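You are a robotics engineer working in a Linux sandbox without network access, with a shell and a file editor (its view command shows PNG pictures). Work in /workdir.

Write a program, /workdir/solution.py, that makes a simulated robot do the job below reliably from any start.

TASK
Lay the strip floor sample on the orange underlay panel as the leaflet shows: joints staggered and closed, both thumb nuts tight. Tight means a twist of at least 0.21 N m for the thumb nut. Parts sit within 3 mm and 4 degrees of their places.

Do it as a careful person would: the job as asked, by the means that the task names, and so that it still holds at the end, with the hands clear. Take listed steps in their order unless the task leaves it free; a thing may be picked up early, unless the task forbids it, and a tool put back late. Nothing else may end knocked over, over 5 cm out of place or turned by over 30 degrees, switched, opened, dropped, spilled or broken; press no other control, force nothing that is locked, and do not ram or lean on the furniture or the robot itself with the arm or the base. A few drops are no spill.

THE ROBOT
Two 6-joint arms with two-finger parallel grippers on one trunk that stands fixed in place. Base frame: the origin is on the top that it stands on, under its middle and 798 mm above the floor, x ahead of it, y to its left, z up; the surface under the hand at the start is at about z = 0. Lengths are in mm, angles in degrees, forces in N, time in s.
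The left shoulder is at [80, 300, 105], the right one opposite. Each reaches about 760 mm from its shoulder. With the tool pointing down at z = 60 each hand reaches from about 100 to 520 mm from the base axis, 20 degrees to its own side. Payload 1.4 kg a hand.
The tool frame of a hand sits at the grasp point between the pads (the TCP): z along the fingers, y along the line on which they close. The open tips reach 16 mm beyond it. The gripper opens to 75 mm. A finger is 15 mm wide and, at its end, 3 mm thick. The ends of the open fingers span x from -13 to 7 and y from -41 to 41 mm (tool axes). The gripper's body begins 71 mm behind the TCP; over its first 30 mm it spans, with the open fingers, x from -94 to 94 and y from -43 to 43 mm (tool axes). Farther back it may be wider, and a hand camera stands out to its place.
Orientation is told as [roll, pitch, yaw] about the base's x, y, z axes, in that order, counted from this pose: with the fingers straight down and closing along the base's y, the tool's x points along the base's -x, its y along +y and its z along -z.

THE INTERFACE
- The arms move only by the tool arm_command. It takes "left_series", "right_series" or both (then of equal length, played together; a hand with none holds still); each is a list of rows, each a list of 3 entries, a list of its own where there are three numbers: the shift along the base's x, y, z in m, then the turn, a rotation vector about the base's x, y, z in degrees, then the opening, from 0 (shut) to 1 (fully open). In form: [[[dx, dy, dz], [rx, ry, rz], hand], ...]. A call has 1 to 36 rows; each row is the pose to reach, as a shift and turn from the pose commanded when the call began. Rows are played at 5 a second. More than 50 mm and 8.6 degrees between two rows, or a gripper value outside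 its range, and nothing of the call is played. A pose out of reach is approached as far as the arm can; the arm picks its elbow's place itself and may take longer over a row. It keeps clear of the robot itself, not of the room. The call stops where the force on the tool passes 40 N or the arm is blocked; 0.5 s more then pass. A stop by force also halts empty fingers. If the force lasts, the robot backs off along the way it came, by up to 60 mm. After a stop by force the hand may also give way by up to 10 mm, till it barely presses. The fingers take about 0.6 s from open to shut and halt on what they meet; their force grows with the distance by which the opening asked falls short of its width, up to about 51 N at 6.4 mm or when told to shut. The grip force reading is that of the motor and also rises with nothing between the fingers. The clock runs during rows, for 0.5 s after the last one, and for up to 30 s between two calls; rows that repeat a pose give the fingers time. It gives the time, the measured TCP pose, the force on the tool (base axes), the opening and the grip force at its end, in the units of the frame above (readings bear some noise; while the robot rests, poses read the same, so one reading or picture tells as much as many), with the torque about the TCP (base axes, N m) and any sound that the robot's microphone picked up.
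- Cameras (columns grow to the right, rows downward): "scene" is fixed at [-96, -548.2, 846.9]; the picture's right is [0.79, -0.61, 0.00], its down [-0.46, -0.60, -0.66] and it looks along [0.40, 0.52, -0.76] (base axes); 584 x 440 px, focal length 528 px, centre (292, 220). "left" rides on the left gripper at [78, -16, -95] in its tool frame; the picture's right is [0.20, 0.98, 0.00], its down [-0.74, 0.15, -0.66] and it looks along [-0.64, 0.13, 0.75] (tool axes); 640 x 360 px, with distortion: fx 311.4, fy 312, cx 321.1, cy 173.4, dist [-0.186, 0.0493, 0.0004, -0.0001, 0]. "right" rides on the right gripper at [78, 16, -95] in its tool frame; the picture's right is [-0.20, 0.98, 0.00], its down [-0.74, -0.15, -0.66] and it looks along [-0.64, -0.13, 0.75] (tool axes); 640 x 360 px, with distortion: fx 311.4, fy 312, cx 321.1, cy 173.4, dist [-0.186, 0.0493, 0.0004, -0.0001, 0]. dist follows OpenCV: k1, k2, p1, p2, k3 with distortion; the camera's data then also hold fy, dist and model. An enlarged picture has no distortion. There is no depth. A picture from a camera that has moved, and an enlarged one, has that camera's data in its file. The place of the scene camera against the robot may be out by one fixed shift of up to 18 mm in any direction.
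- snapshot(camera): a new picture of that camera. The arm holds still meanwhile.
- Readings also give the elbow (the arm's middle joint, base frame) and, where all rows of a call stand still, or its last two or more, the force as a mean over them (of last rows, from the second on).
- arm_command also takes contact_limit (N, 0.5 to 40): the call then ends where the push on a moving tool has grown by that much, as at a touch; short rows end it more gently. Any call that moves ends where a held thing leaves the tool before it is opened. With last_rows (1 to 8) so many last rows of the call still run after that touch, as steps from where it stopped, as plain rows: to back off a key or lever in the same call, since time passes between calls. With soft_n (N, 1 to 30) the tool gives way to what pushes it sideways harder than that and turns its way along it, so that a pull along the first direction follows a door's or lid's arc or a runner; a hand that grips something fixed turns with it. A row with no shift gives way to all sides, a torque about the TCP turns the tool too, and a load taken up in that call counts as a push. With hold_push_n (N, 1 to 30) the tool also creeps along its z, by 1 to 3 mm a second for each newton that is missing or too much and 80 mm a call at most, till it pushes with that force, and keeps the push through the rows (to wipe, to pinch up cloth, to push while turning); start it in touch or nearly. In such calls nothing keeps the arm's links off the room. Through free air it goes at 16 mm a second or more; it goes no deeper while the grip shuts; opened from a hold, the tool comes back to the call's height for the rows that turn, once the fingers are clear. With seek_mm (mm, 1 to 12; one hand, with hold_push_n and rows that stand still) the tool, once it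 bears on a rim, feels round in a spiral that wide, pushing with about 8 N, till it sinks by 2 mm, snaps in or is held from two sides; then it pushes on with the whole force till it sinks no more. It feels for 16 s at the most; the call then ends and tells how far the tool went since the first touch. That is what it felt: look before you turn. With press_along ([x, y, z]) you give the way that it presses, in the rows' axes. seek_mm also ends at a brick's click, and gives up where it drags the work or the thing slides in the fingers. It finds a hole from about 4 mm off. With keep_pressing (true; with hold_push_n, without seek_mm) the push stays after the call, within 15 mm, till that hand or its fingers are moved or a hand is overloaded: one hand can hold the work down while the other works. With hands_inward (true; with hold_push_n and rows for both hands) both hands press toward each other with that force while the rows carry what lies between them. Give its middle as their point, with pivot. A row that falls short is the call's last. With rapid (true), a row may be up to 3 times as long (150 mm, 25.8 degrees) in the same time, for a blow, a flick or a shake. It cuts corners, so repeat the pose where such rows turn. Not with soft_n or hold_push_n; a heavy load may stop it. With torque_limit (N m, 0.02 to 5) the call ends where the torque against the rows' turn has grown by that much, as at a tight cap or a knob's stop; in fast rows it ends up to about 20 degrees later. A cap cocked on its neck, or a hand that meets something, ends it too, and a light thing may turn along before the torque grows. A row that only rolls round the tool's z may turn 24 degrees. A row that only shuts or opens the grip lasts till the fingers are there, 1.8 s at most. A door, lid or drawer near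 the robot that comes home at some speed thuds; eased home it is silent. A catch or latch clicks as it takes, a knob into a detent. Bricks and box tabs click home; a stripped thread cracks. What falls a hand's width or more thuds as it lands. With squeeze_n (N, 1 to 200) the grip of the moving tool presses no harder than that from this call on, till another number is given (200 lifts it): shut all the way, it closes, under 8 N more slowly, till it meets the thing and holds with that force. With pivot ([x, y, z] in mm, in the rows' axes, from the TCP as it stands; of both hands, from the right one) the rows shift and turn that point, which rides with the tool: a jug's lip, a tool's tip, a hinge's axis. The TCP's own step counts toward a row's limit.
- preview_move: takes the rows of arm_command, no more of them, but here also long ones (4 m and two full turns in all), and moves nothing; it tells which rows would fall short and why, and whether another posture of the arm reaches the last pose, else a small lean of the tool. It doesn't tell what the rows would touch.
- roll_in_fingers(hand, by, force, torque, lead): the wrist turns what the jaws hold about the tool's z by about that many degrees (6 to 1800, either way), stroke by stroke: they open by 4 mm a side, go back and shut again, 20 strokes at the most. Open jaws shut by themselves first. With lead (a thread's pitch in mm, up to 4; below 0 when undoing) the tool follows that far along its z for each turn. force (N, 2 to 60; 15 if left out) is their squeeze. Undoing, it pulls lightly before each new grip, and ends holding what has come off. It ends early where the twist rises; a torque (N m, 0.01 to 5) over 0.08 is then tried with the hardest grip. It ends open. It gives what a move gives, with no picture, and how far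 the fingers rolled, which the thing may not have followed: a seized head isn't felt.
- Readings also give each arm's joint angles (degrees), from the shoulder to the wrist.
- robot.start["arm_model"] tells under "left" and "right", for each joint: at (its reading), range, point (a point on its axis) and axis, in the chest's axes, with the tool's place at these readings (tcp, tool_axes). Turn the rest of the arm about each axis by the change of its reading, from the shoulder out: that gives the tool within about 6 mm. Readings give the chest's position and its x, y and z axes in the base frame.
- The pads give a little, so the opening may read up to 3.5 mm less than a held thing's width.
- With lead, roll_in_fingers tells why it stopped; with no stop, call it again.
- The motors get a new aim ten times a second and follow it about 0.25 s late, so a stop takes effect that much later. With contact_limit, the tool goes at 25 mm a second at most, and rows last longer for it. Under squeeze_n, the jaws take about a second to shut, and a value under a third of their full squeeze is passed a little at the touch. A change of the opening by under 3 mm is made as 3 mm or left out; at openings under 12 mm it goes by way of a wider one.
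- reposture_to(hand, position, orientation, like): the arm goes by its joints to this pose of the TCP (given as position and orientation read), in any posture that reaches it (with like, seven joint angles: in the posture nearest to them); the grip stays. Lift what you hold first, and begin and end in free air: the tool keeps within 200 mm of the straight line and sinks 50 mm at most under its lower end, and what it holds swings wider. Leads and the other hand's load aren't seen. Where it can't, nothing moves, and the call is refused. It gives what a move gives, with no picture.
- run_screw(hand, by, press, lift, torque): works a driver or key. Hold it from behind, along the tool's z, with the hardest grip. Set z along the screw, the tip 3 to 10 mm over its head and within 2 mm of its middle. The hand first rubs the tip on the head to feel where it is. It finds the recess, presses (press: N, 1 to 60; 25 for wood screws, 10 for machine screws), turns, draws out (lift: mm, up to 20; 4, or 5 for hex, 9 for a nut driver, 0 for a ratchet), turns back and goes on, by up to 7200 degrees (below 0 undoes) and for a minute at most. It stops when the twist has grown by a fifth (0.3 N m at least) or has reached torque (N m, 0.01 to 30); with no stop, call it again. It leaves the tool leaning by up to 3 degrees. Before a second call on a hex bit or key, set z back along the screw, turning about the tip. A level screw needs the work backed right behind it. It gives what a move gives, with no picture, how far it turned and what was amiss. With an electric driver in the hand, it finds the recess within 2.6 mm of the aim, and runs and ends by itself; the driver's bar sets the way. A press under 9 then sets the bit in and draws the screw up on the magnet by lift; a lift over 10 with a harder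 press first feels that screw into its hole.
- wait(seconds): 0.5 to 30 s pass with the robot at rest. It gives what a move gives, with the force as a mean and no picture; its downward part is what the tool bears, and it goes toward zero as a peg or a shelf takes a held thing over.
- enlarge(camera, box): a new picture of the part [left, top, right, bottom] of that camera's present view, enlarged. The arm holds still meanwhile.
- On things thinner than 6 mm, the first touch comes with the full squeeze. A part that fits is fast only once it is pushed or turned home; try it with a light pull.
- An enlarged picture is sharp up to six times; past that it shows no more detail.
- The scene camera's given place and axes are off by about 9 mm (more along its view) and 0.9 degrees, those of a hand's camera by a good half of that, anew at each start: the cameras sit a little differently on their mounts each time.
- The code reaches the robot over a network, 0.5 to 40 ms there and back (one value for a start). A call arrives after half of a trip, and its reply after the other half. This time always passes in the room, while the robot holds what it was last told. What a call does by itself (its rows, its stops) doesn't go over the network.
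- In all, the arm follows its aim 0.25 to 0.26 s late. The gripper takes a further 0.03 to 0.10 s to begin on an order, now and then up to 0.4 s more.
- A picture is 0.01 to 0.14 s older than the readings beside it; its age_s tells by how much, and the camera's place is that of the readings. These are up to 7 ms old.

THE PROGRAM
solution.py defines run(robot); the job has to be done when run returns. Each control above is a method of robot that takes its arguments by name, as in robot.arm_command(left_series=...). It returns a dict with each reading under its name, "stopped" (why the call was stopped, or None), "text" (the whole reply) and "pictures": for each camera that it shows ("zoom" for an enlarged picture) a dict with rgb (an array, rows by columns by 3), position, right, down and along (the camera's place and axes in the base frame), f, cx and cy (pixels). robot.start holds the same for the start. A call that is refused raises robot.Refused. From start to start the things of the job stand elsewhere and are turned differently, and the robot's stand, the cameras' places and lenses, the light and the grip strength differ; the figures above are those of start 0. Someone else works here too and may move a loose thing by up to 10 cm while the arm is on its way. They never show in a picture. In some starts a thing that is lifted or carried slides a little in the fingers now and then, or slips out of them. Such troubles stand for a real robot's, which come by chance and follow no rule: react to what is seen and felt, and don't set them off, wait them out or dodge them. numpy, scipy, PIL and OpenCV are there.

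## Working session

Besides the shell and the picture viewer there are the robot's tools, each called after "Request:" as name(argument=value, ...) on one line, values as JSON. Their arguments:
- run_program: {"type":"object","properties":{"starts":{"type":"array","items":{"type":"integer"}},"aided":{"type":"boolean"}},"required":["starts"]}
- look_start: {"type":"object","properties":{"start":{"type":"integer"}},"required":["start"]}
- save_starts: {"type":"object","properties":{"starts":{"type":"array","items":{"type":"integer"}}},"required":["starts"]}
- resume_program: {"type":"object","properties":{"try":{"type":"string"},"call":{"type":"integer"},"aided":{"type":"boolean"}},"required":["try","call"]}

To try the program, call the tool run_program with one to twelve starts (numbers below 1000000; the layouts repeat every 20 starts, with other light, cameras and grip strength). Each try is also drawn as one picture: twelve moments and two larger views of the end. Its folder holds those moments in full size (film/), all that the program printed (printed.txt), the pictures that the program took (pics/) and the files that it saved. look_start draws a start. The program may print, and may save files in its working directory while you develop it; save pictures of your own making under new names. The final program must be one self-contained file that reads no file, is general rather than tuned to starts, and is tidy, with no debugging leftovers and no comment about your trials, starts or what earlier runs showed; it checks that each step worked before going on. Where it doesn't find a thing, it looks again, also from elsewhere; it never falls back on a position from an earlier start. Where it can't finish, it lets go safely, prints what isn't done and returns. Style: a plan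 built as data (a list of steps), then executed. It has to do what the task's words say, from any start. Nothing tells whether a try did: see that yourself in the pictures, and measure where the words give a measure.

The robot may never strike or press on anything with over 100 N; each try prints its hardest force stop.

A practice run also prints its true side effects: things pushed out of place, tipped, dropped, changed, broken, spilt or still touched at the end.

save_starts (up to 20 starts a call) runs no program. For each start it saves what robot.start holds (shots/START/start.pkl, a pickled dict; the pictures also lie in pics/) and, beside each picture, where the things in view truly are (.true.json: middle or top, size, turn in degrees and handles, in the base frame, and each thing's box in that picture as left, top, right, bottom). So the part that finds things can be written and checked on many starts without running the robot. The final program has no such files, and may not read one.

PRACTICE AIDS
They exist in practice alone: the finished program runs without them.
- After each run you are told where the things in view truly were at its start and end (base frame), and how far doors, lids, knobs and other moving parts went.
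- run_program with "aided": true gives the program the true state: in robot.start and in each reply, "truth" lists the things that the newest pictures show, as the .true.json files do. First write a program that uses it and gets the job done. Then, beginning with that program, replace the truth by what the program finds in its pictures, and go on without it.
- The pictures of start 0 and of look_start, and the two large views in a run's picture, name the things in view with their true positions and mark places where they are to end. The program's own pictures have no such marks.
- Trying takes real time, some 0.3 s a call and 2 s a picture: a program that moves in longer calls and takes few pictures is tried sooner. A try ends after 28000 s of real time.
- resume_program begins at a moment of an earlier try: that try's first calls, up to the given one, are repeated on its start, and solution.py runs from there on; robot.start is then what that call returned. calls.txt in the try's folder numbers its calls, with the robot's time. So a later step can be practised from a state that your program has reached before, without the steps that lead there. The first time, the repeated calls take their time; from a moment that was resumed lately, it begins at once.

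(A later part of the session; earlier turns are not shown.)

```bash
cd /workdir; cat src/s6*.py src/s7*.py
```

```text
# ---------------------------------------------------------------- finding things

STOCK = {SKIRTING: 1, LONG: 4, THRESHOLD: 1, SHORT: 4, NUT: 2}
# The rectangle that each part shows from above, and the ways in which it may lie on a footprint.
OUTLINES = {SKIRTING: (240, 34), THRESHOLD: (240, 47), LONG: (145, 46), SHORT: (95, 46), NUT: (22, 22)}
WAYS = {SKIRTING: [((240, 22), np.eye(4)), ((240, 50), shift(0, -25, 11) @ spin(X, -90)),
                   ((240, 38), shift(0, 22, 11) @ spin(X, 90))],
        THRESHOLD: [((240, 44), shift(y=2))], LONG: [((145, 45), shift(y=-2))], SHORT: [((95, 45), shift(y=-2))]}


def find_board(cell, views):
    """The blue board under the panel."""
    middle = cell.panel.centre
    overhead = Overhead(middle - (420, 620, 0), middle + (420, 620, 0), 8)
    blueness = overhead.blend(views, BOARD_TOP, lambda red, green, blue: (blue - red) / (red + green + blue))
    wood, blue = np.nanpercentile(blueness, (35, 93))
    merit = np.nan_to_num(np.clip(((blueness - wood) / (blue - wood) - 0.75) * 5, -0.4, 1))
    merit[overhead.under(cell.panel, 0)] = 1
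    (_, x, y, yaw), = overhead.peaks(lambda yaw: overhead.filled(merit, (760, 380), yaw), range(-180, 0, 2))
    board = Thing(BOARD, flat(x, y, 0, yaw))
    fit(board, best_views(board, views, 12), (10, 10, 0.5, 0.05, 0.05, 1.5), [cell.panel])
    dev.say('board', round(board.score, 2), board.pose[:3, 3], yaw_of(board.pose))  #dev
    board.pose = levelled(board.pose, 0)
    return board if board.score > 0.45 else None


def find_leaflet(cell, views):
    """The leaflet that leans behind the board."""
    tries = []
    for along, yaw in itertools.product((-70, -25, 25, 70), (-5, 5)):
        leaflet = Thing(LEAFLET, cell.board.pose @ flat(along, 253, 0, yaw) @ spin(X, LEAFLET_SLOPE))
        seeing = best_views(leaflet, views, 7)
        for across, turn in ((18, 3.5), (4, 1)):
            fit(leaflet, seeing, level_spread(leaflet.pose, across, 1, 0.5, turn), [cell.panel], 0.6)
        tries.append(leaflet)
    leaflet = max(tries, key=lambda leaflet: leaflet.score)
    dev.say('leaflet', np.array([t.score for t in tries]), leaflet.pose[:3, 3], yaw_of(leaflet.pose))  #dev
    return leaflet if leaflet.score > 0.55 else None


def resting_poses(ground, size, x, y, yaw):
    """The poses in which a flat bottom of that size may rest on the ground about there."""
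    spots = grid(spaced(2 - size[0] / 2, size[0] / 2 - 2, 4), spaced(2 - size[1] / 2, size[1] / 2 - 2, 4), [0])
    heights = np.round(ground.heights(apply(flat(x, y, 0, yaw), spots)))
    if np.ptp(heights) < 2:
        return [flat(x, y, heights.max(), yaw)]
    poses = []
    for u, v in ((0, 0), (5, 0), (-5, 0), (0, 5), (0, -5)):
        plane = linprog((u, v, 1), -np.c_[spots[:, :2], np.ones(len(spots))], -heights, bounds=(None, None)).x
        pose = flat(x, y, plane[2], yaw) @ twist(np.r_[0, 0, 0, np.arctan([plane[1], -plane[0]]) / RAD, 0])
        if tilt_of(pose) < 30 and all(norm(untwist(inv(pose) @ other)[3:]) > 3.5 for other in poses):
            poses.append(pose)
    return poses or [flat(x, y, heights.max(), yaw)]


def nut_poses(ground, x, y):
    """The poses in which a nut may rest about there: upright, on a stud, or leaning on a step."""
    ring = apply(spin(Z, np.arange(0, 360, 15)), (17, 0, 0))
    heights = ground.heights(ring + (x, y, 0))
    on_stud = spaced(heights.max(), ground.heights(np.array([x, y]), 4), 3)
    poses = [flat(x, y, z, 0) for z in np.unique(np.round([heights.min(), *on_stud]))]
    if np.ptp(heights) > 2:
        uphill = (ring * (heights - heights.mean())[:, None]).sum(0)
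        for lean, rise in ((13, 9), (28, 11), (46, 12)):
            pose = flat(x, y, heights.min() + rise, np.arctan2(uphill[Y], uphill[X]) / RAD)
            poses.append(pose @ spin(Y, -lean) @ shift(z=-NUT_HEIGHT / 2))
    return poses


def quality(thing):
    """A score that is low unless much of a nut shows, or both ends of a long part match as well."""
    if thing.shape is NUT:
        return thing.score * min(thing.seen / 60, 1)
    return min(thing.score, (thing.score + min(thing.ends)) / 2 + 0.05)


def best_fit(shape, poses, views, others):
    """The best match that the shape makes when it starts from each of these poses."""
    tries = [Thing(shape, pose) for pose in poses]
    views = best_views(tries[0], views, 6)
    for thing in tries:
        tilt = 5 if shape is NUT else 0.4 + 2 * (np.abs(thing.pose[Z, :3]).max() < 0.9995)
        spread = level_spread(thing.pose, {NUT: 3, SKIRTING: 3.5}.get(shape, 2.2), 1, tilt, 2)
        spread[X, X] += (shape.radius / 30) ** 2
        fit(thing, views, spread, others, 0.25)
    return max(tries, key=quality)


def look_again(thing, ground, views, others):
    """The best match among all the ways in which the part might lie where it is thought to be."""
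    poses = lying_poses(ground, thing.shape, *thing.centre[:2], yaw_of(thing.pose))
    return best_fit(thing.shape, poses, views, others)


def inner_points(thing):
    return apply(thing.pose, grid(*(spaced(low + 5, high - 5, 9) for low, high in zip(thing.shape.low, thing.shape.high))))


def overlap(thing, other):
    """Whether two things claim the same space."""
    for a, b in ((thing, other), (other, thing)):
        local = apply(inv(b.pose), inner_points(a))
        if ((local > b.shape.low) & (local < b.shape.high)).all(1).any():
            return True
    return False


def lying_poses(ground, shape, x, y, yaw):
    """The poses in which a part may lie about there, with its length along that yaw."""
    if shape is NUT:
        return nut_poses(ground, x, y)
    return [pose @ spin(Z, turn) @ way for size, way in WAYS[shape]
            for pose in resting_poses(ground, size, x, y, yaw) for turn in (0, 180)]


class Search:
    """Looks for parts in the views, between two corners of the table."""

    def __init__(self, cell, views, low, high, on_panel):
        self.cell, self.views, self.overhead = cell, views, Overhead(low, high, 2)
        self.ground = Ground([cell.panel, cell.board] + cell.laid, bare=True)
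        self.floors = np.array([6] + on_panel * [BOARD_TOP + UNDERLAY, BOARD_TOP + UNDERLAY + STRIP_HEIGHT])
        points = self.overhead.points(0)
        self.floor = np.abs(self.ground.heights(points)[..., None] - self.floors).argmin(-1)
        self.edges = self.overhead.edges(views, np.r_[20, 23, 27, 31, self.floors[1:] + 18])
        self.allowed = on_panel | ~self.overhead.under(cell.panel, 10)
        if cell.leaflet:
            local = apply(inv(levelled(cell.leaflet.pose, 0)), points)
            self.allowed &= (local[..., Y] < -5) | (np.abs(local[..., X]) > 205 + local[..., Y] / 3)
        self.found = []

    def map(self, rise, feature):
        values = np.choose(self.floor, [self.overhead.blend(self.views, z + rise, feature) for z in self.floors])
        return np.where(self.allowed, values, np.nan)

    def rating(self, shape):
        """What rates the places of a part: the skirting's lack of colour, a nut's yellow, else an outline."""
        overhead, size = self.overhead, OUTLINES[shape]
        if shape is SKIRTING:
            white = self.map(24, lambda red, green, blue:
                             green * np.clip(1.4 - np.abs((blue - red) / (red + green + blue) + 0.045) / 0.06, 0, 1))
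            return lambda yaw: overhead.stands_out(white, size, yaw, 10)
        if shape is NUT:
            yellow = self.map(11, lambda red, green, blue: np.clip(green - 0.3 * red - 0.7 * blue, 10, 45))
            return lambda yaw: overhead.stands_out(yellow, size, yaw, 4)
        return lambda yaw: overhead.outlined(self.edges, size, yaw)

    def candidates(self, shape, count):
        """The shape fitted at the best rated places that no part found so far explains."""
        yaws, others = [0] if shape is NUT else range(0, 180, 3), self.cell.things() + self.found
        peaks = self.overhead.peaks(self.rating(shape), yaws, 3 + 2 * count, self.allowed, (30, 22))
        for merit, x, y, yaw in peaks:
            if merit > peaks[0][0] * {NUT: 0.15, SKIRTING: 0.8}.get(shape, 0.55):
                spots = apply(flat(x, y, 0, yaw), grid([0], (-9, 0, 9) if shape in (SKIRTING, THRESHOLD) else [0], [0]))
                poses = [pose for spot in spots for pose in lying_poses(self.ground, shape, *spot[:2], yaw)]
                thing = best_fit(shape, poses, self.views, others)
                if thing.score > 0.42 and quality(thing) < 0.7:
                    thing = max(thing, look_again(thing, self.ground, self.views, others), key=quality)
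                thing.merit = merit  #dev
                dev.G.setdefault('cand', []).append(thing)  #dev
                yield thing

    def take(self, thing):
        self.found.append(thing)
        local = apply(inv(thing.pose), self.overhead.points(thing.centre[Z])) - thing.shape.centre
        beyond = (np.abs(local) - (thing.shape.high - thing.shape.centre)).max(-1)
        self.allowed &= beyond > 0
        self.edges[beyond < 4] = 0

    def credit(self, thing):
        """The quality of a match; less where a close look has found nothing, and none inside the ground."""
        points = inner_points(thing)
        if (points[:, Z] + 5 < self.ground.heights(points)).mean() > 0.3:
            return 0
        return quality(thing) - 0.12 * any(overlap(thing, other) for other in self.cell.disproved[-3:])

    def find(self, wanted, doubtful):
        """The parts that show well enough, at most so many of each shape as are wanted."""
        for shape in (shape for shape in STOCK if wanted.get(shape)):
            things = list(self.candidates(shape, wanted[shape])) + [thing for thing in doubtful if thing.shape is shape]
            for thing in sorted(things, key=self.credit, reverse=True):
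                if (self.credit(thing) > 0.54 and sum(other.shape is shape for other in self.found) < wanted[shape]
                        and not any(overlap(thing, other) for other in self.cell.parts + self.cell.laid + self.found)):
                    self.take(thing)
        return self.found


def sight_panel(cell, views, pose, spread, others=()):
    """The panel fitted from a pose, with what is laid on it standing in the way."""
    laid = [Thing(thing.shape, pose @ inv(cell.panel.pose) @ thing.pose) for thing in cell.laid]
    return fit(Thing(PANEL, pose), views, spread, laid + cell.parts + list(others))


def refind_panel(cell, views):
    """Looks for the panel where it was, then round about; tells whether it was found."""
    views, spread = best_views(cell.panel, views, 6), (3, 3, 0.5, 0.1, 0.1, 1)
    panel = sight_panel(cell, views, cell.panel.pose, spread)
    if panel.score < 0.62:
        middle, yaw = cell.panel.centre, yaw_of(cell.panel.pose)
        overhead = Overhead(middle - 330, middle + 330, 3)
        edges = overhead.edges(views, BOARD_TOP + np.array([0, UNDERLAY, RAIL_TOP, WALL_TOP]))
        near = np.hypot(overhead.xs - middle[X], overhead.ys - middle[Y]) < 150
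        peaks = overhead.peaks(lambda turn: overhead.outlined(edges, (262, 255), turn),
                               yaw + np.arange(-45, 45, 1.5), 8, near, (12, 12))
        tries = [sight_panel(cell, views, flat(x, y, BOARD_TOP, turn + quarter), (5, 5, 0.5, 0.1, 0.1, 1.5))
                 for _, x, y, turn in peaks for quarter in (0, -90, 90)]
        panel = sight_panel(cell, views, max(tries + [panel], key=lambda panel: panel.score).pose, spread)
    dev.note('refind', cell, panel, views, untwist(inv(cell.panel.pose) @ panel.pose))  #dev
    if panel.score > 0.55:
        cell.move_panel(panel.pose)
    return panel.score > 0.55


def missing_parts(cell):
    known = collections.Counter(thing.shape for thing in cell.parts + cell.laid + [arm.load for arm in cell.arms] if thing)
    return {shape: count - known[shape] for shape, count in STOCK.items() if count > known[shape]}


def take_stock(cell, views=()):
    """Finds where the panel and all loose parts are now, looking again while something is missing."""
    cell.sure, views, fresh = False, list(views), not views
    for arm in cell.arms:
        arm.drift = np.eye(4)
    middle = cell.board.centre
    low, high = np.array([110, middle[Y] - 600, 0]), middle + (370, 600, 0)
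    for attempt in range(4):
        for arm in cell.arms:
            spots = grid(spaced(140, middle[X] + 270, 40), spaced(-60, 500, 40) * arm.side + middle[Y], [15])
            views += cell.scan(arm, spots, 5 if fresh and not attempt else 2, views)
        if not refind_panel(cell, views):
            continue
        known = [best_fit(part.shape, [part.pose], views, [other for other in cell.things() if other is not part])
                 for part in cell.parts]
        cell.parts = [part for part in known if quality(part) > 0.66]
        if missing_parts(cell):
            search = Search(cell, views, low, high, fresh or attempt > 0)
            cell.parts += search.find(missing_parts(cell), [part for part in known if part not in cell.parts])
        dev.say('stock', [(p.shape.name[:3], *p.centre.round().tolist(), round(yaw_of(p.pose)), round(quality(p), 2)) for p in cell.parts])  #dev
        if not missing_parts(cell):
            break
    else:
        if not refind_panel(cell, views):
            raise Trouble("the panel is not to be found")
    cell.sure = True


def survey(cell):
    """Calibrates the arms and finds everything on the table."""
    for last in (False, False, True):
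        try:
            views = calibrate(cell)
            break
        except cell.mishaps as trouble:
            if last:
                raise
            print("Calibrating anew: %s" % trouble)
    for _ in range(3):
        cell.board = find_board(cell, views)
        if cell.board:
            cell.leaflet = find_leaflet(cell, views)
            return take_stock(cell, views)
        for arm in cell.arms:
            views += cell.scan(arm, grid(spaced(130, 680, 50), spaced(-150, 620, 50) * arm.side, [15]), 3, views)
    raise Trouble("the work board is not to be found")
# ---------------------------------------------------------------- choosing grips

# A move takes a part with the tool at a pose in the part's frame, to its goal or to a new grip.
Move = collections.namedtuple("Move", "cost part arm grip width staged")


class Grips:
    """The ways to take a shape from above as it lies in a frame: tool poses in its own frame, with their costs.

    A rough grip meets the faces at a slant, and only serves to bring a part nearer. A grip costs
    more if the hand's camera sees no end or hole of the part from close by.
    """

    def __init__(self, shape, width, offsets, depths, slant, pitches=range(-36, 37, 6), lying=np.eye(4)):
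        turns, leans = [0] if shape is NUT else (0, 180), np.unique(np.linspace(-slant, slant, 5))
        turn, offset, depth, pitch, lean = grid(turns, offsets, depths, pitches, leans).T
        poses = spin(X, lean) @ spin(Z, turn) @ spin(Y, pitch) @ FINGERS_DOWN @ shift(-1, 0, -10)
        lowest = apply(poses, both_fingers(FINGER_ENDS, width + 10))[..., Z].min(-1)
        poses = inv(lying) @ shift(offset, apply(lying, shape.centre)[Y], depth - lowest) @ poses
        cost = (2 * offset / shape.high[X]) ** 2 + (pitch / 25) ** 2 + np.abs(depth - depths[0]) / 5 + np.abs(lean) / 3
        if shape is not NUT:
            mark = STUD_X + 4 if shape is THRESHOLD else shape.high[X]
            marks = apply(inv(poses), grid((-mark, mark), [0], [min(shape.high[Z], 25)])) - (78, 0, -95)
            bearings = np.arctan2(-marks[..., X], marks[..., Z]) / RAD
            cost += (2 + shape.high[X] / 100) * ~((bearings > 16) & (bearings < 52)).any(-1)
        body = apply(poses, GRIPPER_BODY)
        clear = ~((body > shape.low - 6) & (body < shape.high + 6)).all(-1).any(-1)
        self.width, self.poses, self.cost, self.rough = width, poses[clear], cost[clear], lean[clear] != 0


def righting_grips(lying, depths):
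    """Grips near an end of a skirting on its back or face, to stand it up with that end jutting over an edge."""
    grips = Grips(SKIRTING, 50, (-90, -75, 75, 90), depths, 0, lying=lying)
    inward = -np.sign(grips.poses[:, X, 3])
    grips.cost += 5 * (grips.poses[:, X, X] * inward < 0) + 15 * np.maximum(0.4 - grips.poses[:, X, Z] * inward, 0)
    return grips


RIGHTING_GRIPS = {-1: righting_grips(WAYS[SKIRTING][1][1], [2.2]), 1: righting_grips(WAYS[SKIRTING][2][1], (4, 11.5))}
GRIPS = {LONG: Grips(LONG, 50, range(-50, 51, 10), (2.5, 5.5), 10),
         SHORT: Grips(SHORT, 50, range(-30, 31, 10), (2.5, 5.5), 10),
         THRESHOLD: Grips(THRESHOLD, 49, (-65, -50, -25, 0, 25, 50, 65), (5, 7.5), 6),
         SKIRTING: Grips(SKIRTING, 22, range(-75, 76, 25), (14, 7, 24), 14),
         NUT: Grips(NUT, 29.5, [0], (3.5, 6), 14, range(-66, 67, 6))}
OPEN_TO_TAKE, OPEN_TO_LEAVE, STRAIGHT_RISE, HELD_SLACK = 13.0, 4.0, 20.0, 3.0


def grips_for(part):
    rising = part.pose[Z, Y]
    return RIGHTING_GRIPS[np.sign(rising)] if part.shape is SKIRTING and abs(rising) > 0.7 else GRIPS[part.shape]


def reach_cost(arm, tools, rise=STRAIGHT_RISE):
    """What it costs in joint leeway to be at each tool pose and a little above it, clear of the arms' feet."""
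    leeway = np.minimum(arm.leeway(arm.joints(tools)), arm.leeway(arm.joints(shift(z=rise) @ tools)))
    body = apply(tools, grid((-94, -30, 30, 94), (-43, 43), [-85]))
    off_feet = np.hypot(body[..., X] - 60, np.abs(body[..., Y]) - 300).min(-1) > 68
    return np.where((leeway > 1) & off_feet, 10 / np.maximum(leeway, 1), np.inf)


def room_cost(arm, ground, tools, openings):
    """What it costs in clearance to have the hand at each tool pose, with each of the openings."""
    ends = apply(tools, np.concatenate([both_fingers(FINGER_ENDS, opening) for opening in openings]))
    roots, body = apply(tools, both_fingers(FINGER_ROOTS, max(openings))), apply(tools, GRIPPER_BODY)
    bulk = np.minimum(ground.room(roots, 5) + 3, ground.room(body, 10))
    cost = 0.8 * (ground.room(ends, 3) < 1) + 0.5 * (ground.room(ends, 5) < 1) + 12 / np.maximum(bulk, 1)
    free = (ground.room(ends, 1) > 1.2) & (bulk > 6)
    free[free] = ground.room(arm.limbs(arm.joints(tools[free])), 18) > 6
    return np.where(free, cost, np.inf)


def turned_copies(shape, pose):
    """The poses that are all the same for the part."""
    return pose @ spin(Z, np.arange(0, 360, 15.0)) if shape is NUT else pose[None]


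def hold_costs(arm, ground, tools, openings, rise=STRAIGHT_RISE):
    cost = reach_cost(arm, tools, rise)
    near = np.isfinite(cost)
    if near.any():
        cost[near] += room_cost(arm, ground, tools[near], openings)
    return cost


STROKE_COST = 600.0


def stroke_lengths(costs):
    """For each turned copy of a grip on a nut, how far the hand can turn clockwise from it."""
    going, lengths = np.isfinite(costs), np.zeros(costs.shape)
    for step in range(1, 16):
        going &= np.isfinite(np.roll(costs, step, 0))
        lengths += 15 * going
    return lengths


def staging_poses(ground, shape, jutting):
    """Level places where a part can be put down for a new grip; if it may jut out, only its middle is borne."""
    gap, turn = (15, 10) if jutting else (30, 30 if shape is NUT else 20)
    levels = np.array([0, BOARD_TOP, BOARD_TOP + UNDERLAY, BOARD_TOP + UNDERLAY + STRIP_HEIGHT])
    x, y, yaw = grid(spaced(170, 500, gap), spaced(-480, 480, gap), range(0, 360, turn)).T
    floor = ground.heights(np.c_[x, y])
    poses = flat(x, y, floor, yaw)[np.abs(floor[:, None] - levels[3 * jutting:]).min(-1) < 1.5]
    reach = shape.high + (4, 4, 0)
    spots = grid(spaced(-reach[X], reach[X], 15), spaced(-reach[Y], reach[Y], 15), [0])
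    bearing = np.abs(spots[:, X]) < (20 if jutting else np.inf)
    spots, floor = apply(poses, spots), poses[:, Z, 3]
    return poses[(ground.heights(spots, 10).max(-1) < floor + 1.5) & (ground.heights(spots[:, bearing]).min(-1) > floor - 1.5)]


class Planner:
    """Finds the cheapest way to bring a part to a goal: in one move, or by way of a new grip.

    With no goal the part is to be put beside the panel. After a setback some chance is mixed into
    the costs, so that the same way isn't chosen again.
    """

    def __init__(self, cell, shape, goal=None, ground=None):
        self.cell, self.shape, self.grips, self.ground = cell, shape, GRIPS[shape], ground or cell.ground()
        self.goals = None if goal is None else turned_copies(shape, goal)
        self.laying = {arm: np.full(len(self.grips.cost), np.inf) for arm in cell.arms}
        for arm, costs in self.laying.items() if goal is not None else ():
            costs[~self.grips.rough] = self.laying_costs(arm, self.grips.poses[~self.grips.rough]).min(0)
            costs += self.chance() + self.chance(len(costs))

    def chance(self, count=None):
        return self.cell.random.uniform(0, min(self.cell.setbacks, 4), count)

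    def laying_costs(self, arm, grips):
        """The cost of each grip at each goal; a nut has to be turned from there as well."""
        tools = self.goals[:, None] @ grips
        if self.shape is not NUT:
            return hold_costs(arm, self.ground, tools, self.grips.width + np.array([0, OPEN_TO_LEAVE]))
        costs = hold_costs(arm, self.ground, tools, self.grips.width + np.array([0, OPEN_TO_TAKE]), 10)
        lengths = stroke_lengths(np.where(costs < 4, costs, np.inf))
        return np.where(lengths >= 60, STROKE_COST / np.maximum(lengths, 1), np.inf)

    def held_costs(self, arm):
        """The costs of the goals for the part that the arm holds."""
        costs = self.laying_costs(arm, shift(z=HELD_SLACK) @ inv(arm.load.pose)[None])[:, 0]
        return costs if arm.grip_width == self.grips.width else costs + np.inf

    def taking(self, arm, part, ground):
        """The cost of each grip on the part where it lies, and each grip in the frame of its pose."""
        grips = grips_for(part)
        poses = turned_copies(self.shape, np.eye(4))[:, None] @ grips.poses
        sunk = np.clip(-ground.room(part.corners, 0), 0, 2)
        costs = hold_costs(arm, ground, shift(z=sunk) @ part.pose @ poses, grips.width + np.array([0, OPEN_TO_TAKE]))
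        return costs.min(0) + grips.cost, poses[costs.argmin(0), np.arange(costs.shape[1])]

    @staticmethod
    def shortlist(grips, costs):
        """The numbers of the cheapest grip and of a few others that differ from it."""
        costs, chosen = costs.copy(), []
        while len(chosen) < 5 and np.isfinite(costs).any():
            chosen.append(int(costs.argmin()))
            steps = between(grips.poses[chosen[-1]], grips.poses)
            costs[(norm(steps[:, 3:]) < 14) & (norm(steps[:, :3]) < 100)] = np.inf
        return chosen

    def stages(self, ground, width):
        """The places for a new grip on a part that is held across that width, and what it costs to go on from each."""
        stages = staging_poses(ground, self.shape, width != self.grips.width)
        onward = np.full(len(stages), 3.0 if self.shape is NUT else 60.0)
        for arm, laying in self.laying.items() if self.shape is not NUT else ():
            for number in self.shortlist(self.grips, laying + self.grips.cost):
                tools = stages @ self.grips.poses[number]
                costs = reach_cost(arm, tools, 35) + laying[number] + self.grips.cost[number]
                better = np.flatnonzero(costs < onward)
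                costs = costs[better] + room_cost(arm, ground, tools[better], [self.grips.width + OPEN_TO_TAKE + 4])
                onward[better] = np.minimum(onward[better], costs)
        if self.goals is None and width == self.grips.width:
            onward = np.where(norm(stages[:, :2, 3] - self.cell.panel.centre[:2]) > 200 + self.shape.radius, 3.0, np.inf)
        off_middle = norm(stages[:, :2, 3] - self.cell.panel.centre[:2] * 0.85)
        return stages, onward + stages[:, Z, 3] / 30 + off_middle / 250 + self.chance(len(stages))

    def best_stage(self, arm, grip, width, ground, stages, onward, slack=HELD_SLACK):
        """The cost of the best place to leave a part that is held so, and the tool's pose there."""
        if self.shape is NUT:
            grip = spin(Z, -np.arctan2(-grip[X, Y], grip[Y, Y]) / RAD) @ grip
            pitch = np.arctan2(-grip[X, Z], -grip[Z, Z]) / RAD
            relief = np.clip(pitch, -30, 30) - pitch
            stages = stages @ shift(z=9 * abs(np.sin(relief * RAD))) @ spin(Y, relief)
            onward = onward + abs(relief) / 8
        tools = stages @ grip
        costs = reach_cost(arm, tools, 35) + onward
        costs[ground.room(apply(tools, both_fingers(FINGER_ENDS[::9], width)), 2) < -slack] = np.inf
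        near = np.argsort(costs)[:150]
        if not len(near):
            return np.inf, None
        costs = costs[near] + room_cost(arm, ground, shift(z=slack) @ tools[near], width + np.array([0, OPEN_TO_TAKE]))
        return costs.min(), tools[near[costs.argmin()]]

    def best_move(self, parts):
        moves, options = [Move(np.inf, parts[0], None, None, 0, True)], []
        for part in parts:
            ground, grips = self.cell.ground_without(part), grips_for(part)
            for arm in self.cell.arms:
                costs, poses = self.taking(arm, part, ground)
                costs += self.chance()
                if grips is self.grips:
                    best = np.argmin(costs + self.laying[arm])
                    moves.append(Move(costs[best] + self.laying[arm][best], part, arm, poses[best], grips.width, False))
                options += [Move(costs[number], part, arm, poses[number], grips.width, True)
                            for number in self.shortlist(grips, costs)]
        if min(move.cost for move in moves) > 12 and options:
            options.sort(key=lambda option: option.cost)
            stages = self.stages(self.cell.ground_without(options[0].part), options[0].width)
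            for option in options[:10]:
                ground = self.cell.ground_without(option.part)
                onward = self.best_stage(option.arm, option.grip, option.width, ground, *stages)[0]
                moves.append(option._replace(cost=7 + option.cost + onward))
        return min(moves, key=lambda move: move.cost)


def pushing_poses(shape, side, opening, along, depth):
    """Poses of the hand, in the part's frame, in which the fingers just touch that side (-1 or 1) of it."""
    pitches, turns = ([0], (90, 270)) if opening else (range(-30, 31, 10), range(0, 360, 15))
    lean, pitch, turn = grid(range(-40, 41, 10), pitches, turns).T
    poses = spin(X, lean) @ spin(Y, pitch) @ spin(Z, turn) @ FINGERS_DOWN
    points = apply(poses, both_fingers(finger_points(-8, 16, 1.5), opening))
    rise = depth - points[..., Z].min(-1)
    heights = points[..., Z] + rise[:, None]
    gaps = np.min([np.where((heights > box[:, Z].min()) & (heights < box[:, Z].max()),
                            side * points[..., Y] - (side * box[:, Y]).max(), np.inf) for box in shape.boxes], 0)
    touching = np.exp(gaps.min(-1, keepdims=True) - gaps)
    middle = (points[..., X] * touching).sum(-1) / touching.sum(-1)
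    return shift(along - middle, -side * gaps.min(-1), rise) @ poses


def plan_push(cell, part, frame, side, stroke, depth, back_off):
    """The arm, the opening and the pose with which to push a part by a stroke, on that side of its frame.

    Two fingers far apart push it straightest.
    """
    ground, best = cell.ground_without(part), (np.inf, None, None, None)
    for opening, along in [(60, 0), (60, -10), (60, 10), (72, 0), (40, 0), (40, -10), (40, 10), (24, -7), (24, 7),
                           (0, 0), (0, -12), (0, 12)]:
        touches = pushing_poses(part.shape, side, opening, along, depth)
        starts, ends = (frame @ shift(y=side * y) @ touches for y in (back_off, -stroke))
        for arm in cell.arms:
            cost = (reach_cost(arm, starts) + reach_cost(arm, ends) + np.abs(arm.joints(starts) - arm.q).max(1) / 90
                    + (1 + touches[:, Z, Z]) * 8 + cell.parked(arm) + abs(along) / 12 + 8 * (1 - opening / 72) ** 3)
            near = np.argsort(cost)[:60]
            cost = (cost[near] + 2 * room_cost(arm, ground, starts[near], [opening])
                    + room_cost(arm, ground, ends[near], [opening]))
            if cost.min() < best[0]:
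                best = cost.min(), arm, opening, touches[near[cost.argmin()]]
    if best[1] is None:
        raise Trouble("no way to push the %s" % part.shape.name)
    return best[1:]
```

```bash
cd /workdir; cat src/s8*.py
```

```text
# ---------------------------------------------------------------- handling parts

def outline_points(thing):
    low, high = thing.shape.low, thing.shape.high
    return apply(thing.pose, grid(spaced(low[X], high[X], 25), (low[Y], high[Y]), [high[Z]]))


def look_at(cell, arm, points, near, distance, unlike=()):
    """A picture of the points from about that distance, and from another side than some earlier views."""
    arm.opening, arm.drift = FULL_OPENING, np.eye(4)
    cell.park(cell.other(arm))
    for q in cell.viewpoints(arm, points, near, distance, unlike)[:8]:
        for view in cell.tour(arm, [q]):
            return view
    raise Trouble("the %s camera can't get a view" % arm.name)


AIM_SPREAD = np.array([1.5, 1.5, 0.8, 0.25, 0.25, 0.4])


def register(cell, view, others=()):
    """Corrects the view's pose so that it has the panel in its known place; returns the correction.

    More than the arm can be out means that the panel itself has moved.
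    """
    panel = sight_panel(cell, [view], cell.panel.pose, AIM_SPREAD, others)
    if panel.score < 0.74:
        wider = sight_panel(cell, [view], cell.panel.pose, (6, 6, 1, 0.3, 0.3, 2), others)
        panel = wider if wider.score > panel.score + 0.04 else panel
    change = untwist(inv(cell.panel.pose) @ panel.pose)
    moved = norm(change[:2]) + 2 * abs(change[5]) > 3.5
    dev.note('panel', cell, panel, [view], change)  #dev
    if panel.score < (0.7 if moved else 0.52):
        raise Trouble("the panel isn't where it was")
    if moved:
        cell.move_panel(panel.pose)
    correction = cell.panel.pose @ inv(panel.pose)
    view.pose = correction @ view.pose
    return correction


def inspect(cell, part, arm, near):
    """Fits a loose part anew to close views from two sides."""
    ground = Ground([cell.panel, cell.board] + cell.laid, bare=True)
    others, views = [thing for thing in cell.things() if thing is not part], []
    for _ in range(2):
        views.append(look_at(cell, arm, outline_points(part), near, 140 + part.shape.radius * 0.8, views))
    found = max(look_again(part, ground, views, others), best_fit(part.shape, [part.pose], views, others), key=quality)
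    dev.note('inspect', cell, found, views, untwist(inv(part.pose) @ found.pose))  #dev
    if quality(found) < 0.55:
        cell.give_up(part, "the %s isn't where it was")
    part.pose = found.pose
    return views


def take(cell, move):
    """Takes the part with the planned grip and lifts it."""
    part, arm = move.part, move.arm
    arm.opening = move.width + OPEN_TO_TAKE
    cell.travel(arm, arm.raised(arm.joints(shift(z=STRAIGHT_RISE) @ part.pose @ move.grip), 14), rest=2)
    view = cell.look(arm)
    seen = fit(Thing(part.shape, part.pose), [view], level_spread(part.pose, 1.8, 0.6, 0.5, 0.8),
               [thing for thing in cell.things() if thing is not part])
    dev.note('last', cell, seen, [view], untwist(inv(part.pose) @ seen.pose))  #dev
    if seen.score < 0.5:
        raise Trouble("the %s isn't where it was" % part.shape.name)
    goal = seen.pose @ move.grip
    arm.glide(shift(z=STRAIGHT_RISE - 1) @ goal)
    if norm(arm.settle(goal, 1.2)[:3]) > 3:
        raise Trouble("the fingers don't get down round the %s" % part.shape.name)
    arm.jaws(0)
    dev.say('width', arm.width, arm.reply[arm.name + '_finger_force'])  #dev
    if not -4.5 < arm.width - move.width < 4:
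        raise Trouble("the %s isn't in the fingers" % part.shape.name)
    arm.load, arm.grip_width = Thing(part.shape, inv(arm.pose) @ seen.pose), move.width
    cell.parts.remove(part)
    arm.glide(shift(z=STRAIGHT_RISE) @ goal)


def measure_load(cell, arm, view):
    """Finds how the part sits in the fingers, and returns where it is."""
    shape, expected = arm.load.shape, arm.pose @ arm.load.pose
    others = cell.laid + [cell.panel]

    def merit(thing):
        return thing.score if shape is NUT else min(thing.score, max(thing.ends) + 0.1)

    held = fit(Thing(shape, expected), [view], (1.5, 0.8, 1, 1, 1.2, 0.7), others, 1.5)
    if merit(held) < 0.65:
        wider = max((fit(Thing(shape, arm.pose @ spin(Y, turn) @ arm.load.pose), [view], (7, 1.2, 4, 2, 4, 1), others, 2)
                     for turn in (0, -9, 9, -20, 20)), key=merit)
        held = wider if merit(wider) > merit(held) + 0.06 else held
    dev.note('held', cell, held, [view], untwist(inv(expected) @ held.pose))  #dev
    if held.score < 0.45:
        raise Trouble("the %s can't be made out in the fingers" % shape.name)
    arm.load = Thing(shape, inv(arm.pose) @ held.pose)
    return held.pose


def sighting_posture(cell, arm, goal, mark):
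    """A posture that holds the part near its goal, and in which the camera tells best where the mark is."""
    shifts, tool = grid(range(-50, 51, 25), range(-50, 51, 25), (14, 25, 40, 60)), goal @ inv(arm.load.pose)
    q = np.r_[arm.joints(shift(*shifts.T) @ tool), [arm.raised(arm.joints(tool), 40)]]
    usable = arm.leeway(q) > 2
    usable[usable] = cell.headroom(arm, q[usable], 9) > 12
    ends = apply(inv(mark.pose) @ goal, grid(arm.load.shape.high[X] * np.array([-0.7, 0.7]), [0], [0]))
    levers = np.array([np.r_[axis, np.cross(end, axis) * RAD] for end in ends for axis in np.eye(3)[:2]])
    view, best = cell.blank_view(arm), (np.inf, q[-1])
    for posture, distance in zip(q[usable], np.r_[norm(shifts), 100][usable]):
        view.pose = arm.camera(posture)
        slope = Probe(mark, [view], cell.laid + cell.parts).slope
        doubt = np.linalg.inv(slope.T @ slope * 0.15 + np.diag(AIM_SPREAD ** -2))
        cost = np.sqrt(np.trace(levers @ doubt @ levers.T) / 2) + distance / 250 + 2 * (len(slope) < 24)
        best = min(best, (cost, posture), key=lambda option: option[0])
    dev.say('sighting', round(best[0], 2), between(tool, arm.tool(best[1]))[:3].round())  #dev
    return best[1]


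def sight_load(cell, arm, goal):
    """Holds the part near its goal, and finds it in one picture with the panel or, for a nut, with the stud."""
    mark = Thing(STUD, goal) if arm.load.shape is NUT else cell.panel
    cell.travel(arm, sighting_posture(cell, arm, goal, mark), rest=2)
    view, held = cell.look(arm, True), Thing(arm.load.shape, arm.pose @ arm.load.pose)
    if mark is cell.panel:
        arm.drift = register(cell, view, [held]) @ arm.drift
    else:
        fit(mark, [view], (2.2, 2.2, 0.4, 0.1, 0.1, 0.1), [held])
        dev.note('stud', cell, mark, [view], untwist(inv(goal) @ mark.pose))  #dev
        if mark.score < 0.45:
            raise Trouble("the stud isn't where it was")
        arm.drift = shift(*(goal - mark.pose)[:3, 3]) @ arm.drift
    view.pose = arm.camera(arm.q)
    measure_load(cell, arm, view)


def held_off(cell, arm, place):
    """How far the held part is from a place on the panel, after a look at how it sits in the fingers."""
    return untwist(inv(cell.panel.pose @ place) @ measure_load(cell, arm, cell.look(arm, True)))


def let_go(cell, arm, extra=OPEN_TO_LEAVE):
    """Opens the fingers and takes them off the part, which then counts as loose."""
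    part, arm.load = Thing(arm.load.shape, arm.pose @ arm.load.pose), None
    cell.parts.append(part)
    arm.jaws(arm.grip_width + extra)
    if arm.grip_width != GRIPS[part.shape].width:
        arm.glide(arm.pose @ shift(z=-42), 50)
        return part
    rise = part.corners[:, Z].max() + 5 - apply(arm.pose, both_fingers(FINGER_ENDS, arm.width))[:, Z].min()
    arm.glide(shift(z=min(rise, STRAIGHT_RISE)) @ arm.pose)
    if rise > STRAIGHT_RISE:
        arm.lift(rise - STRAIGHT_RISE)
    return part


def put_down(cell, arm, planner):
    """Leaves the held part in a free, level place from which it can go on best."""
    stages = planner.stages(cell.ground(), arm.grip_width)
    for slack in (HELD_SLACK, HELD_SLACK, 6, 10):
        cost, tool = planner.best_stage(arm, inv(arm.load.pose), arm.grip_width, cell.ground(), *stages, slack)
        if np.isfinite(cost):
            cell.travel(arm, arm.joints(shift(z=33) @ tool), rest=2)
            before = arm.load.pose
            measure_load(cell, arm, cell.look(arm, True))
            if norm(untwist(inv(before) @ arm.load.pose)) < 2 + slack:
                arm.settle(shift(z=0.5) @ tool @ before @ inv(arm.load.pose), 1.5, 50)
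                return let_go(cell, arm, OPEN_TO_TAKE)
    raise Trouble("no place to put the %s down" % arm.load.shape.name)


def push(cell, part, frame, side, stroke, depth, back_off):
    """Pushes a part along the y axis of a frame with the fingertips, and lifts them again."""
    arm, opening, touch = plan_push(cell, part, frame, side, stroke, depth, back_off)
    arm.opening = opening
    start, end = (frame @ shift(y=side * y) @ touch for y in (back_off, -stroke))
    dev.say('push', arm.name, arm.opening, untwist(touch @ inv(FINGERS_DOWN)))  #dev
    cell.travel(arm, arm.joints(shift(z=STRAIGHT_RISE) @ start), rest=2)
    if norm(arm.settle(start, 1.2)[:3]) > 3:
        raise Trouble("the fingers don't get down beside the %s" % part.shape.name)
    arm.glide(end, 25, 0.8)
    arm.glide(shift(z=6) @ frame @ shift(y=side * (6 - stroke)) @ touch)
    arm.lift(STRAIGHT_RISE)
    return arm


def press(cell, part, spot, depth):
    """Presses on a spot on top of a part with the shut fingers, and returns the arm."""
    turn, pitch = grid(range(0, 360, 15), range(-30, 31, 10)).T
    tools = part.pose @ shift(*spot) @ spin(Z, turn) @ spin(Y, pitch) @ FINGERS_DOWN @ shift(-1, 0, -16)
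    costs = {arm: hold_costs(arm, cell.ground(), shift(z=7) @ tools, [0]) + np.abs(pitch) / 15 for arm in cell.arms}
    arm = min(costs, key=lambda arm: costs[arm].min())
    if not np.isfinite(costs[arm].min()):
        raise Trouble("no way to press the %s down" % part.shape.name)
    tool, arm.opening = tools[costs[arm].argmin()], 0
    cell.travel(arm, arm.joints(shift(z=STRAIGHT_RISE) @ tool), rest=2)
    arm.settle(shift(z=5) @ tool, 1)
    arm.glide(shift(z=-depth) @ tool, 20, 0.8)
    arm.glide(shift(z=STRAIGHT_RISE) @ tool)
    return arm


def draw_nearer(cell, part):
    """Draws a part that lies too far out toward the nearer arm."""
    frame = levelled(part.pose, BOARD_TOP)
    foot = min((arm.foot[:3, 3] for arm in cell.arms), key=lambda foot: norm(foot - part.centre))
    side = -np.sign(apply(inv(frame), foot)[Y])
    if part.shape is NUT or tilt_of(part.pose) > 45 or norm(foot - part.centre) < 400:
        cell.give_up(part, "no grip reaches the %s")
    push(cell, part, frame, side, 45, 2.5, 12)
    cell.parts.remove(part)
    raise Trouble("the %s had to be drawn nearer" % part.shape.name)


def pick_up(cell, planner, parts):
    """Chooses one of the parts, looks closely at it and takes it; returns the move."""
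    inspected = []
    while True:
        move = planner.best_move(inspected[-1:] or parts)
        if move.arm is None and inspected and len(parts) > 1:
            move = planner.best_move(parts)
        dev.say('move', planner.shape.name, move.arm and move.arm.name, round(move.cost, 1), move.staged, move.arm and untwist(move.grip @ inv(FINGERS_DOWN)))  #dev
        if move.arm is None:
            draw_nearer(cell, move.part)
        if move.part in inspected:
            take(cell, move)
            return move
        inspect(cell, move.part, move.arm, move.arm.joints(move.part.pose @ move.grip))
        inspected.append(move.part)


def set_aside(cell, part):
    planner = Planner(cell, part.shape)
    put_down(cell, pick_up(cell, planner, [part]).arm, planner)


def fetch(cell, shape, goal):
    """Gets a part of that shape into a hand, held so that it can be laid at the goal; returns arm and planner."""
    for _ in range(6):
        for arm in (arm for arm in cell.arms if arm.load):
            planner = Planner(cell, arm.load.shape, goal if arm.load.shape is shape else None)
            if arm.load.shape is shape and np.isfinite(planner.held_costs(arm).min()):
                return arm, planner
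            put_down(cell, arm, planner)
        parts = [part for part in cell.parts if part.shape is shape]
        if not parts:
            raise Trouble("no %s is to be found" % shape.name)
        on_panel = [part for part in parts if cell.on_panel(part)][:1]
        planner = Planner(cell, shape, goal, cell.ground_without(*on_panel) if on_panel else None)
        move = pick_up(cell, planner, on_panel or parts)
        if move.staged:
            put_down(cell, move.arm, planner)
    raise Trouble("the %s can't be brought to its place" % shape.name)


def make_room(cell, shape, place):
    """Sets aside what lies on the panel, and what could no longer be taken once the part is in its place."""
    for part in [part for part in cell.parts if part.shape is not shape]:
        planner, coming = Planner(cell, part.shape), Thing(shape, cell.panel.pose @ place)
        barred = False
        if shape is SKIRTING and norm(part.centre - coming.centre) < 250:
            now, then = (min(planner.taking(arm, part, cell.ground_without(part, more))[0].min() for arm in cell.arms)
                         for more in ([], [coming]))
            barred = then > now + 6
        if barred or cell.on_panel(part):
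            set_aside(cell, part)


def carry(cell, shape, place):
    """Brings a part near its place on the panel, and measures it there; returns the arm and the planner."""
    for _ in range(3):
        arm, planner = fetch(cell, shape, cell.panel.pose @ place)
        sight_load(cell, arm, planner.goals[planner.held_costs(arm).argmin()])
        planner = Planner(cell, shape, cell.panel.pose @ place)
        if np.isfinite(planner.held_costs(arm).min()):
            return arm, planner
    raise Trouble("the %s keeps shifting in the fingers" % shape.name)


def holding_at(cell, arm, pose):
    """The tool's pose that holds the part at a pose on the panel."""
    return cell.panel.pose @ pose @ inv(arm.load.pose)


def sight_laid(cell, arm, part, spread):
    """Looks at a part on the panel from above, and returns its pose there."""
    points = np.r_[outline_points(part), outline_points(part), outline_points(cell.panel)]
    view = look_at(cell, arm, points, arm.q, 250)
    register(cell, view)
    others = [thing for thing in cell.things() if thing is not part]
    seen = fit(Thing(part.shape, part.pose), [view], spread, others, 1.5)
    if seen.score < 0.62:
        wider = fit(Thing(part.shape, part.pose), [view], np.multiply(spread, (2, 2, 2, 2, 2, 5)), others, 3)
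        seen = wider if wider.score > seen.score + 0.06 else seen
    dev.note('laid', cell, seen, [view], untwist(inv(part.pose) @ seen.pose))  #dev
    if seen.score < 0.5:
        raise Trouble("the %s doesn't lie as it should" % part.shape.name)
    part.pose = seen.pose
    return inv(cell.panel.pose) @ seen.pose


def accept(cell, part):
    cell.parts.remove(part)
    cell.laid.append(part)
```

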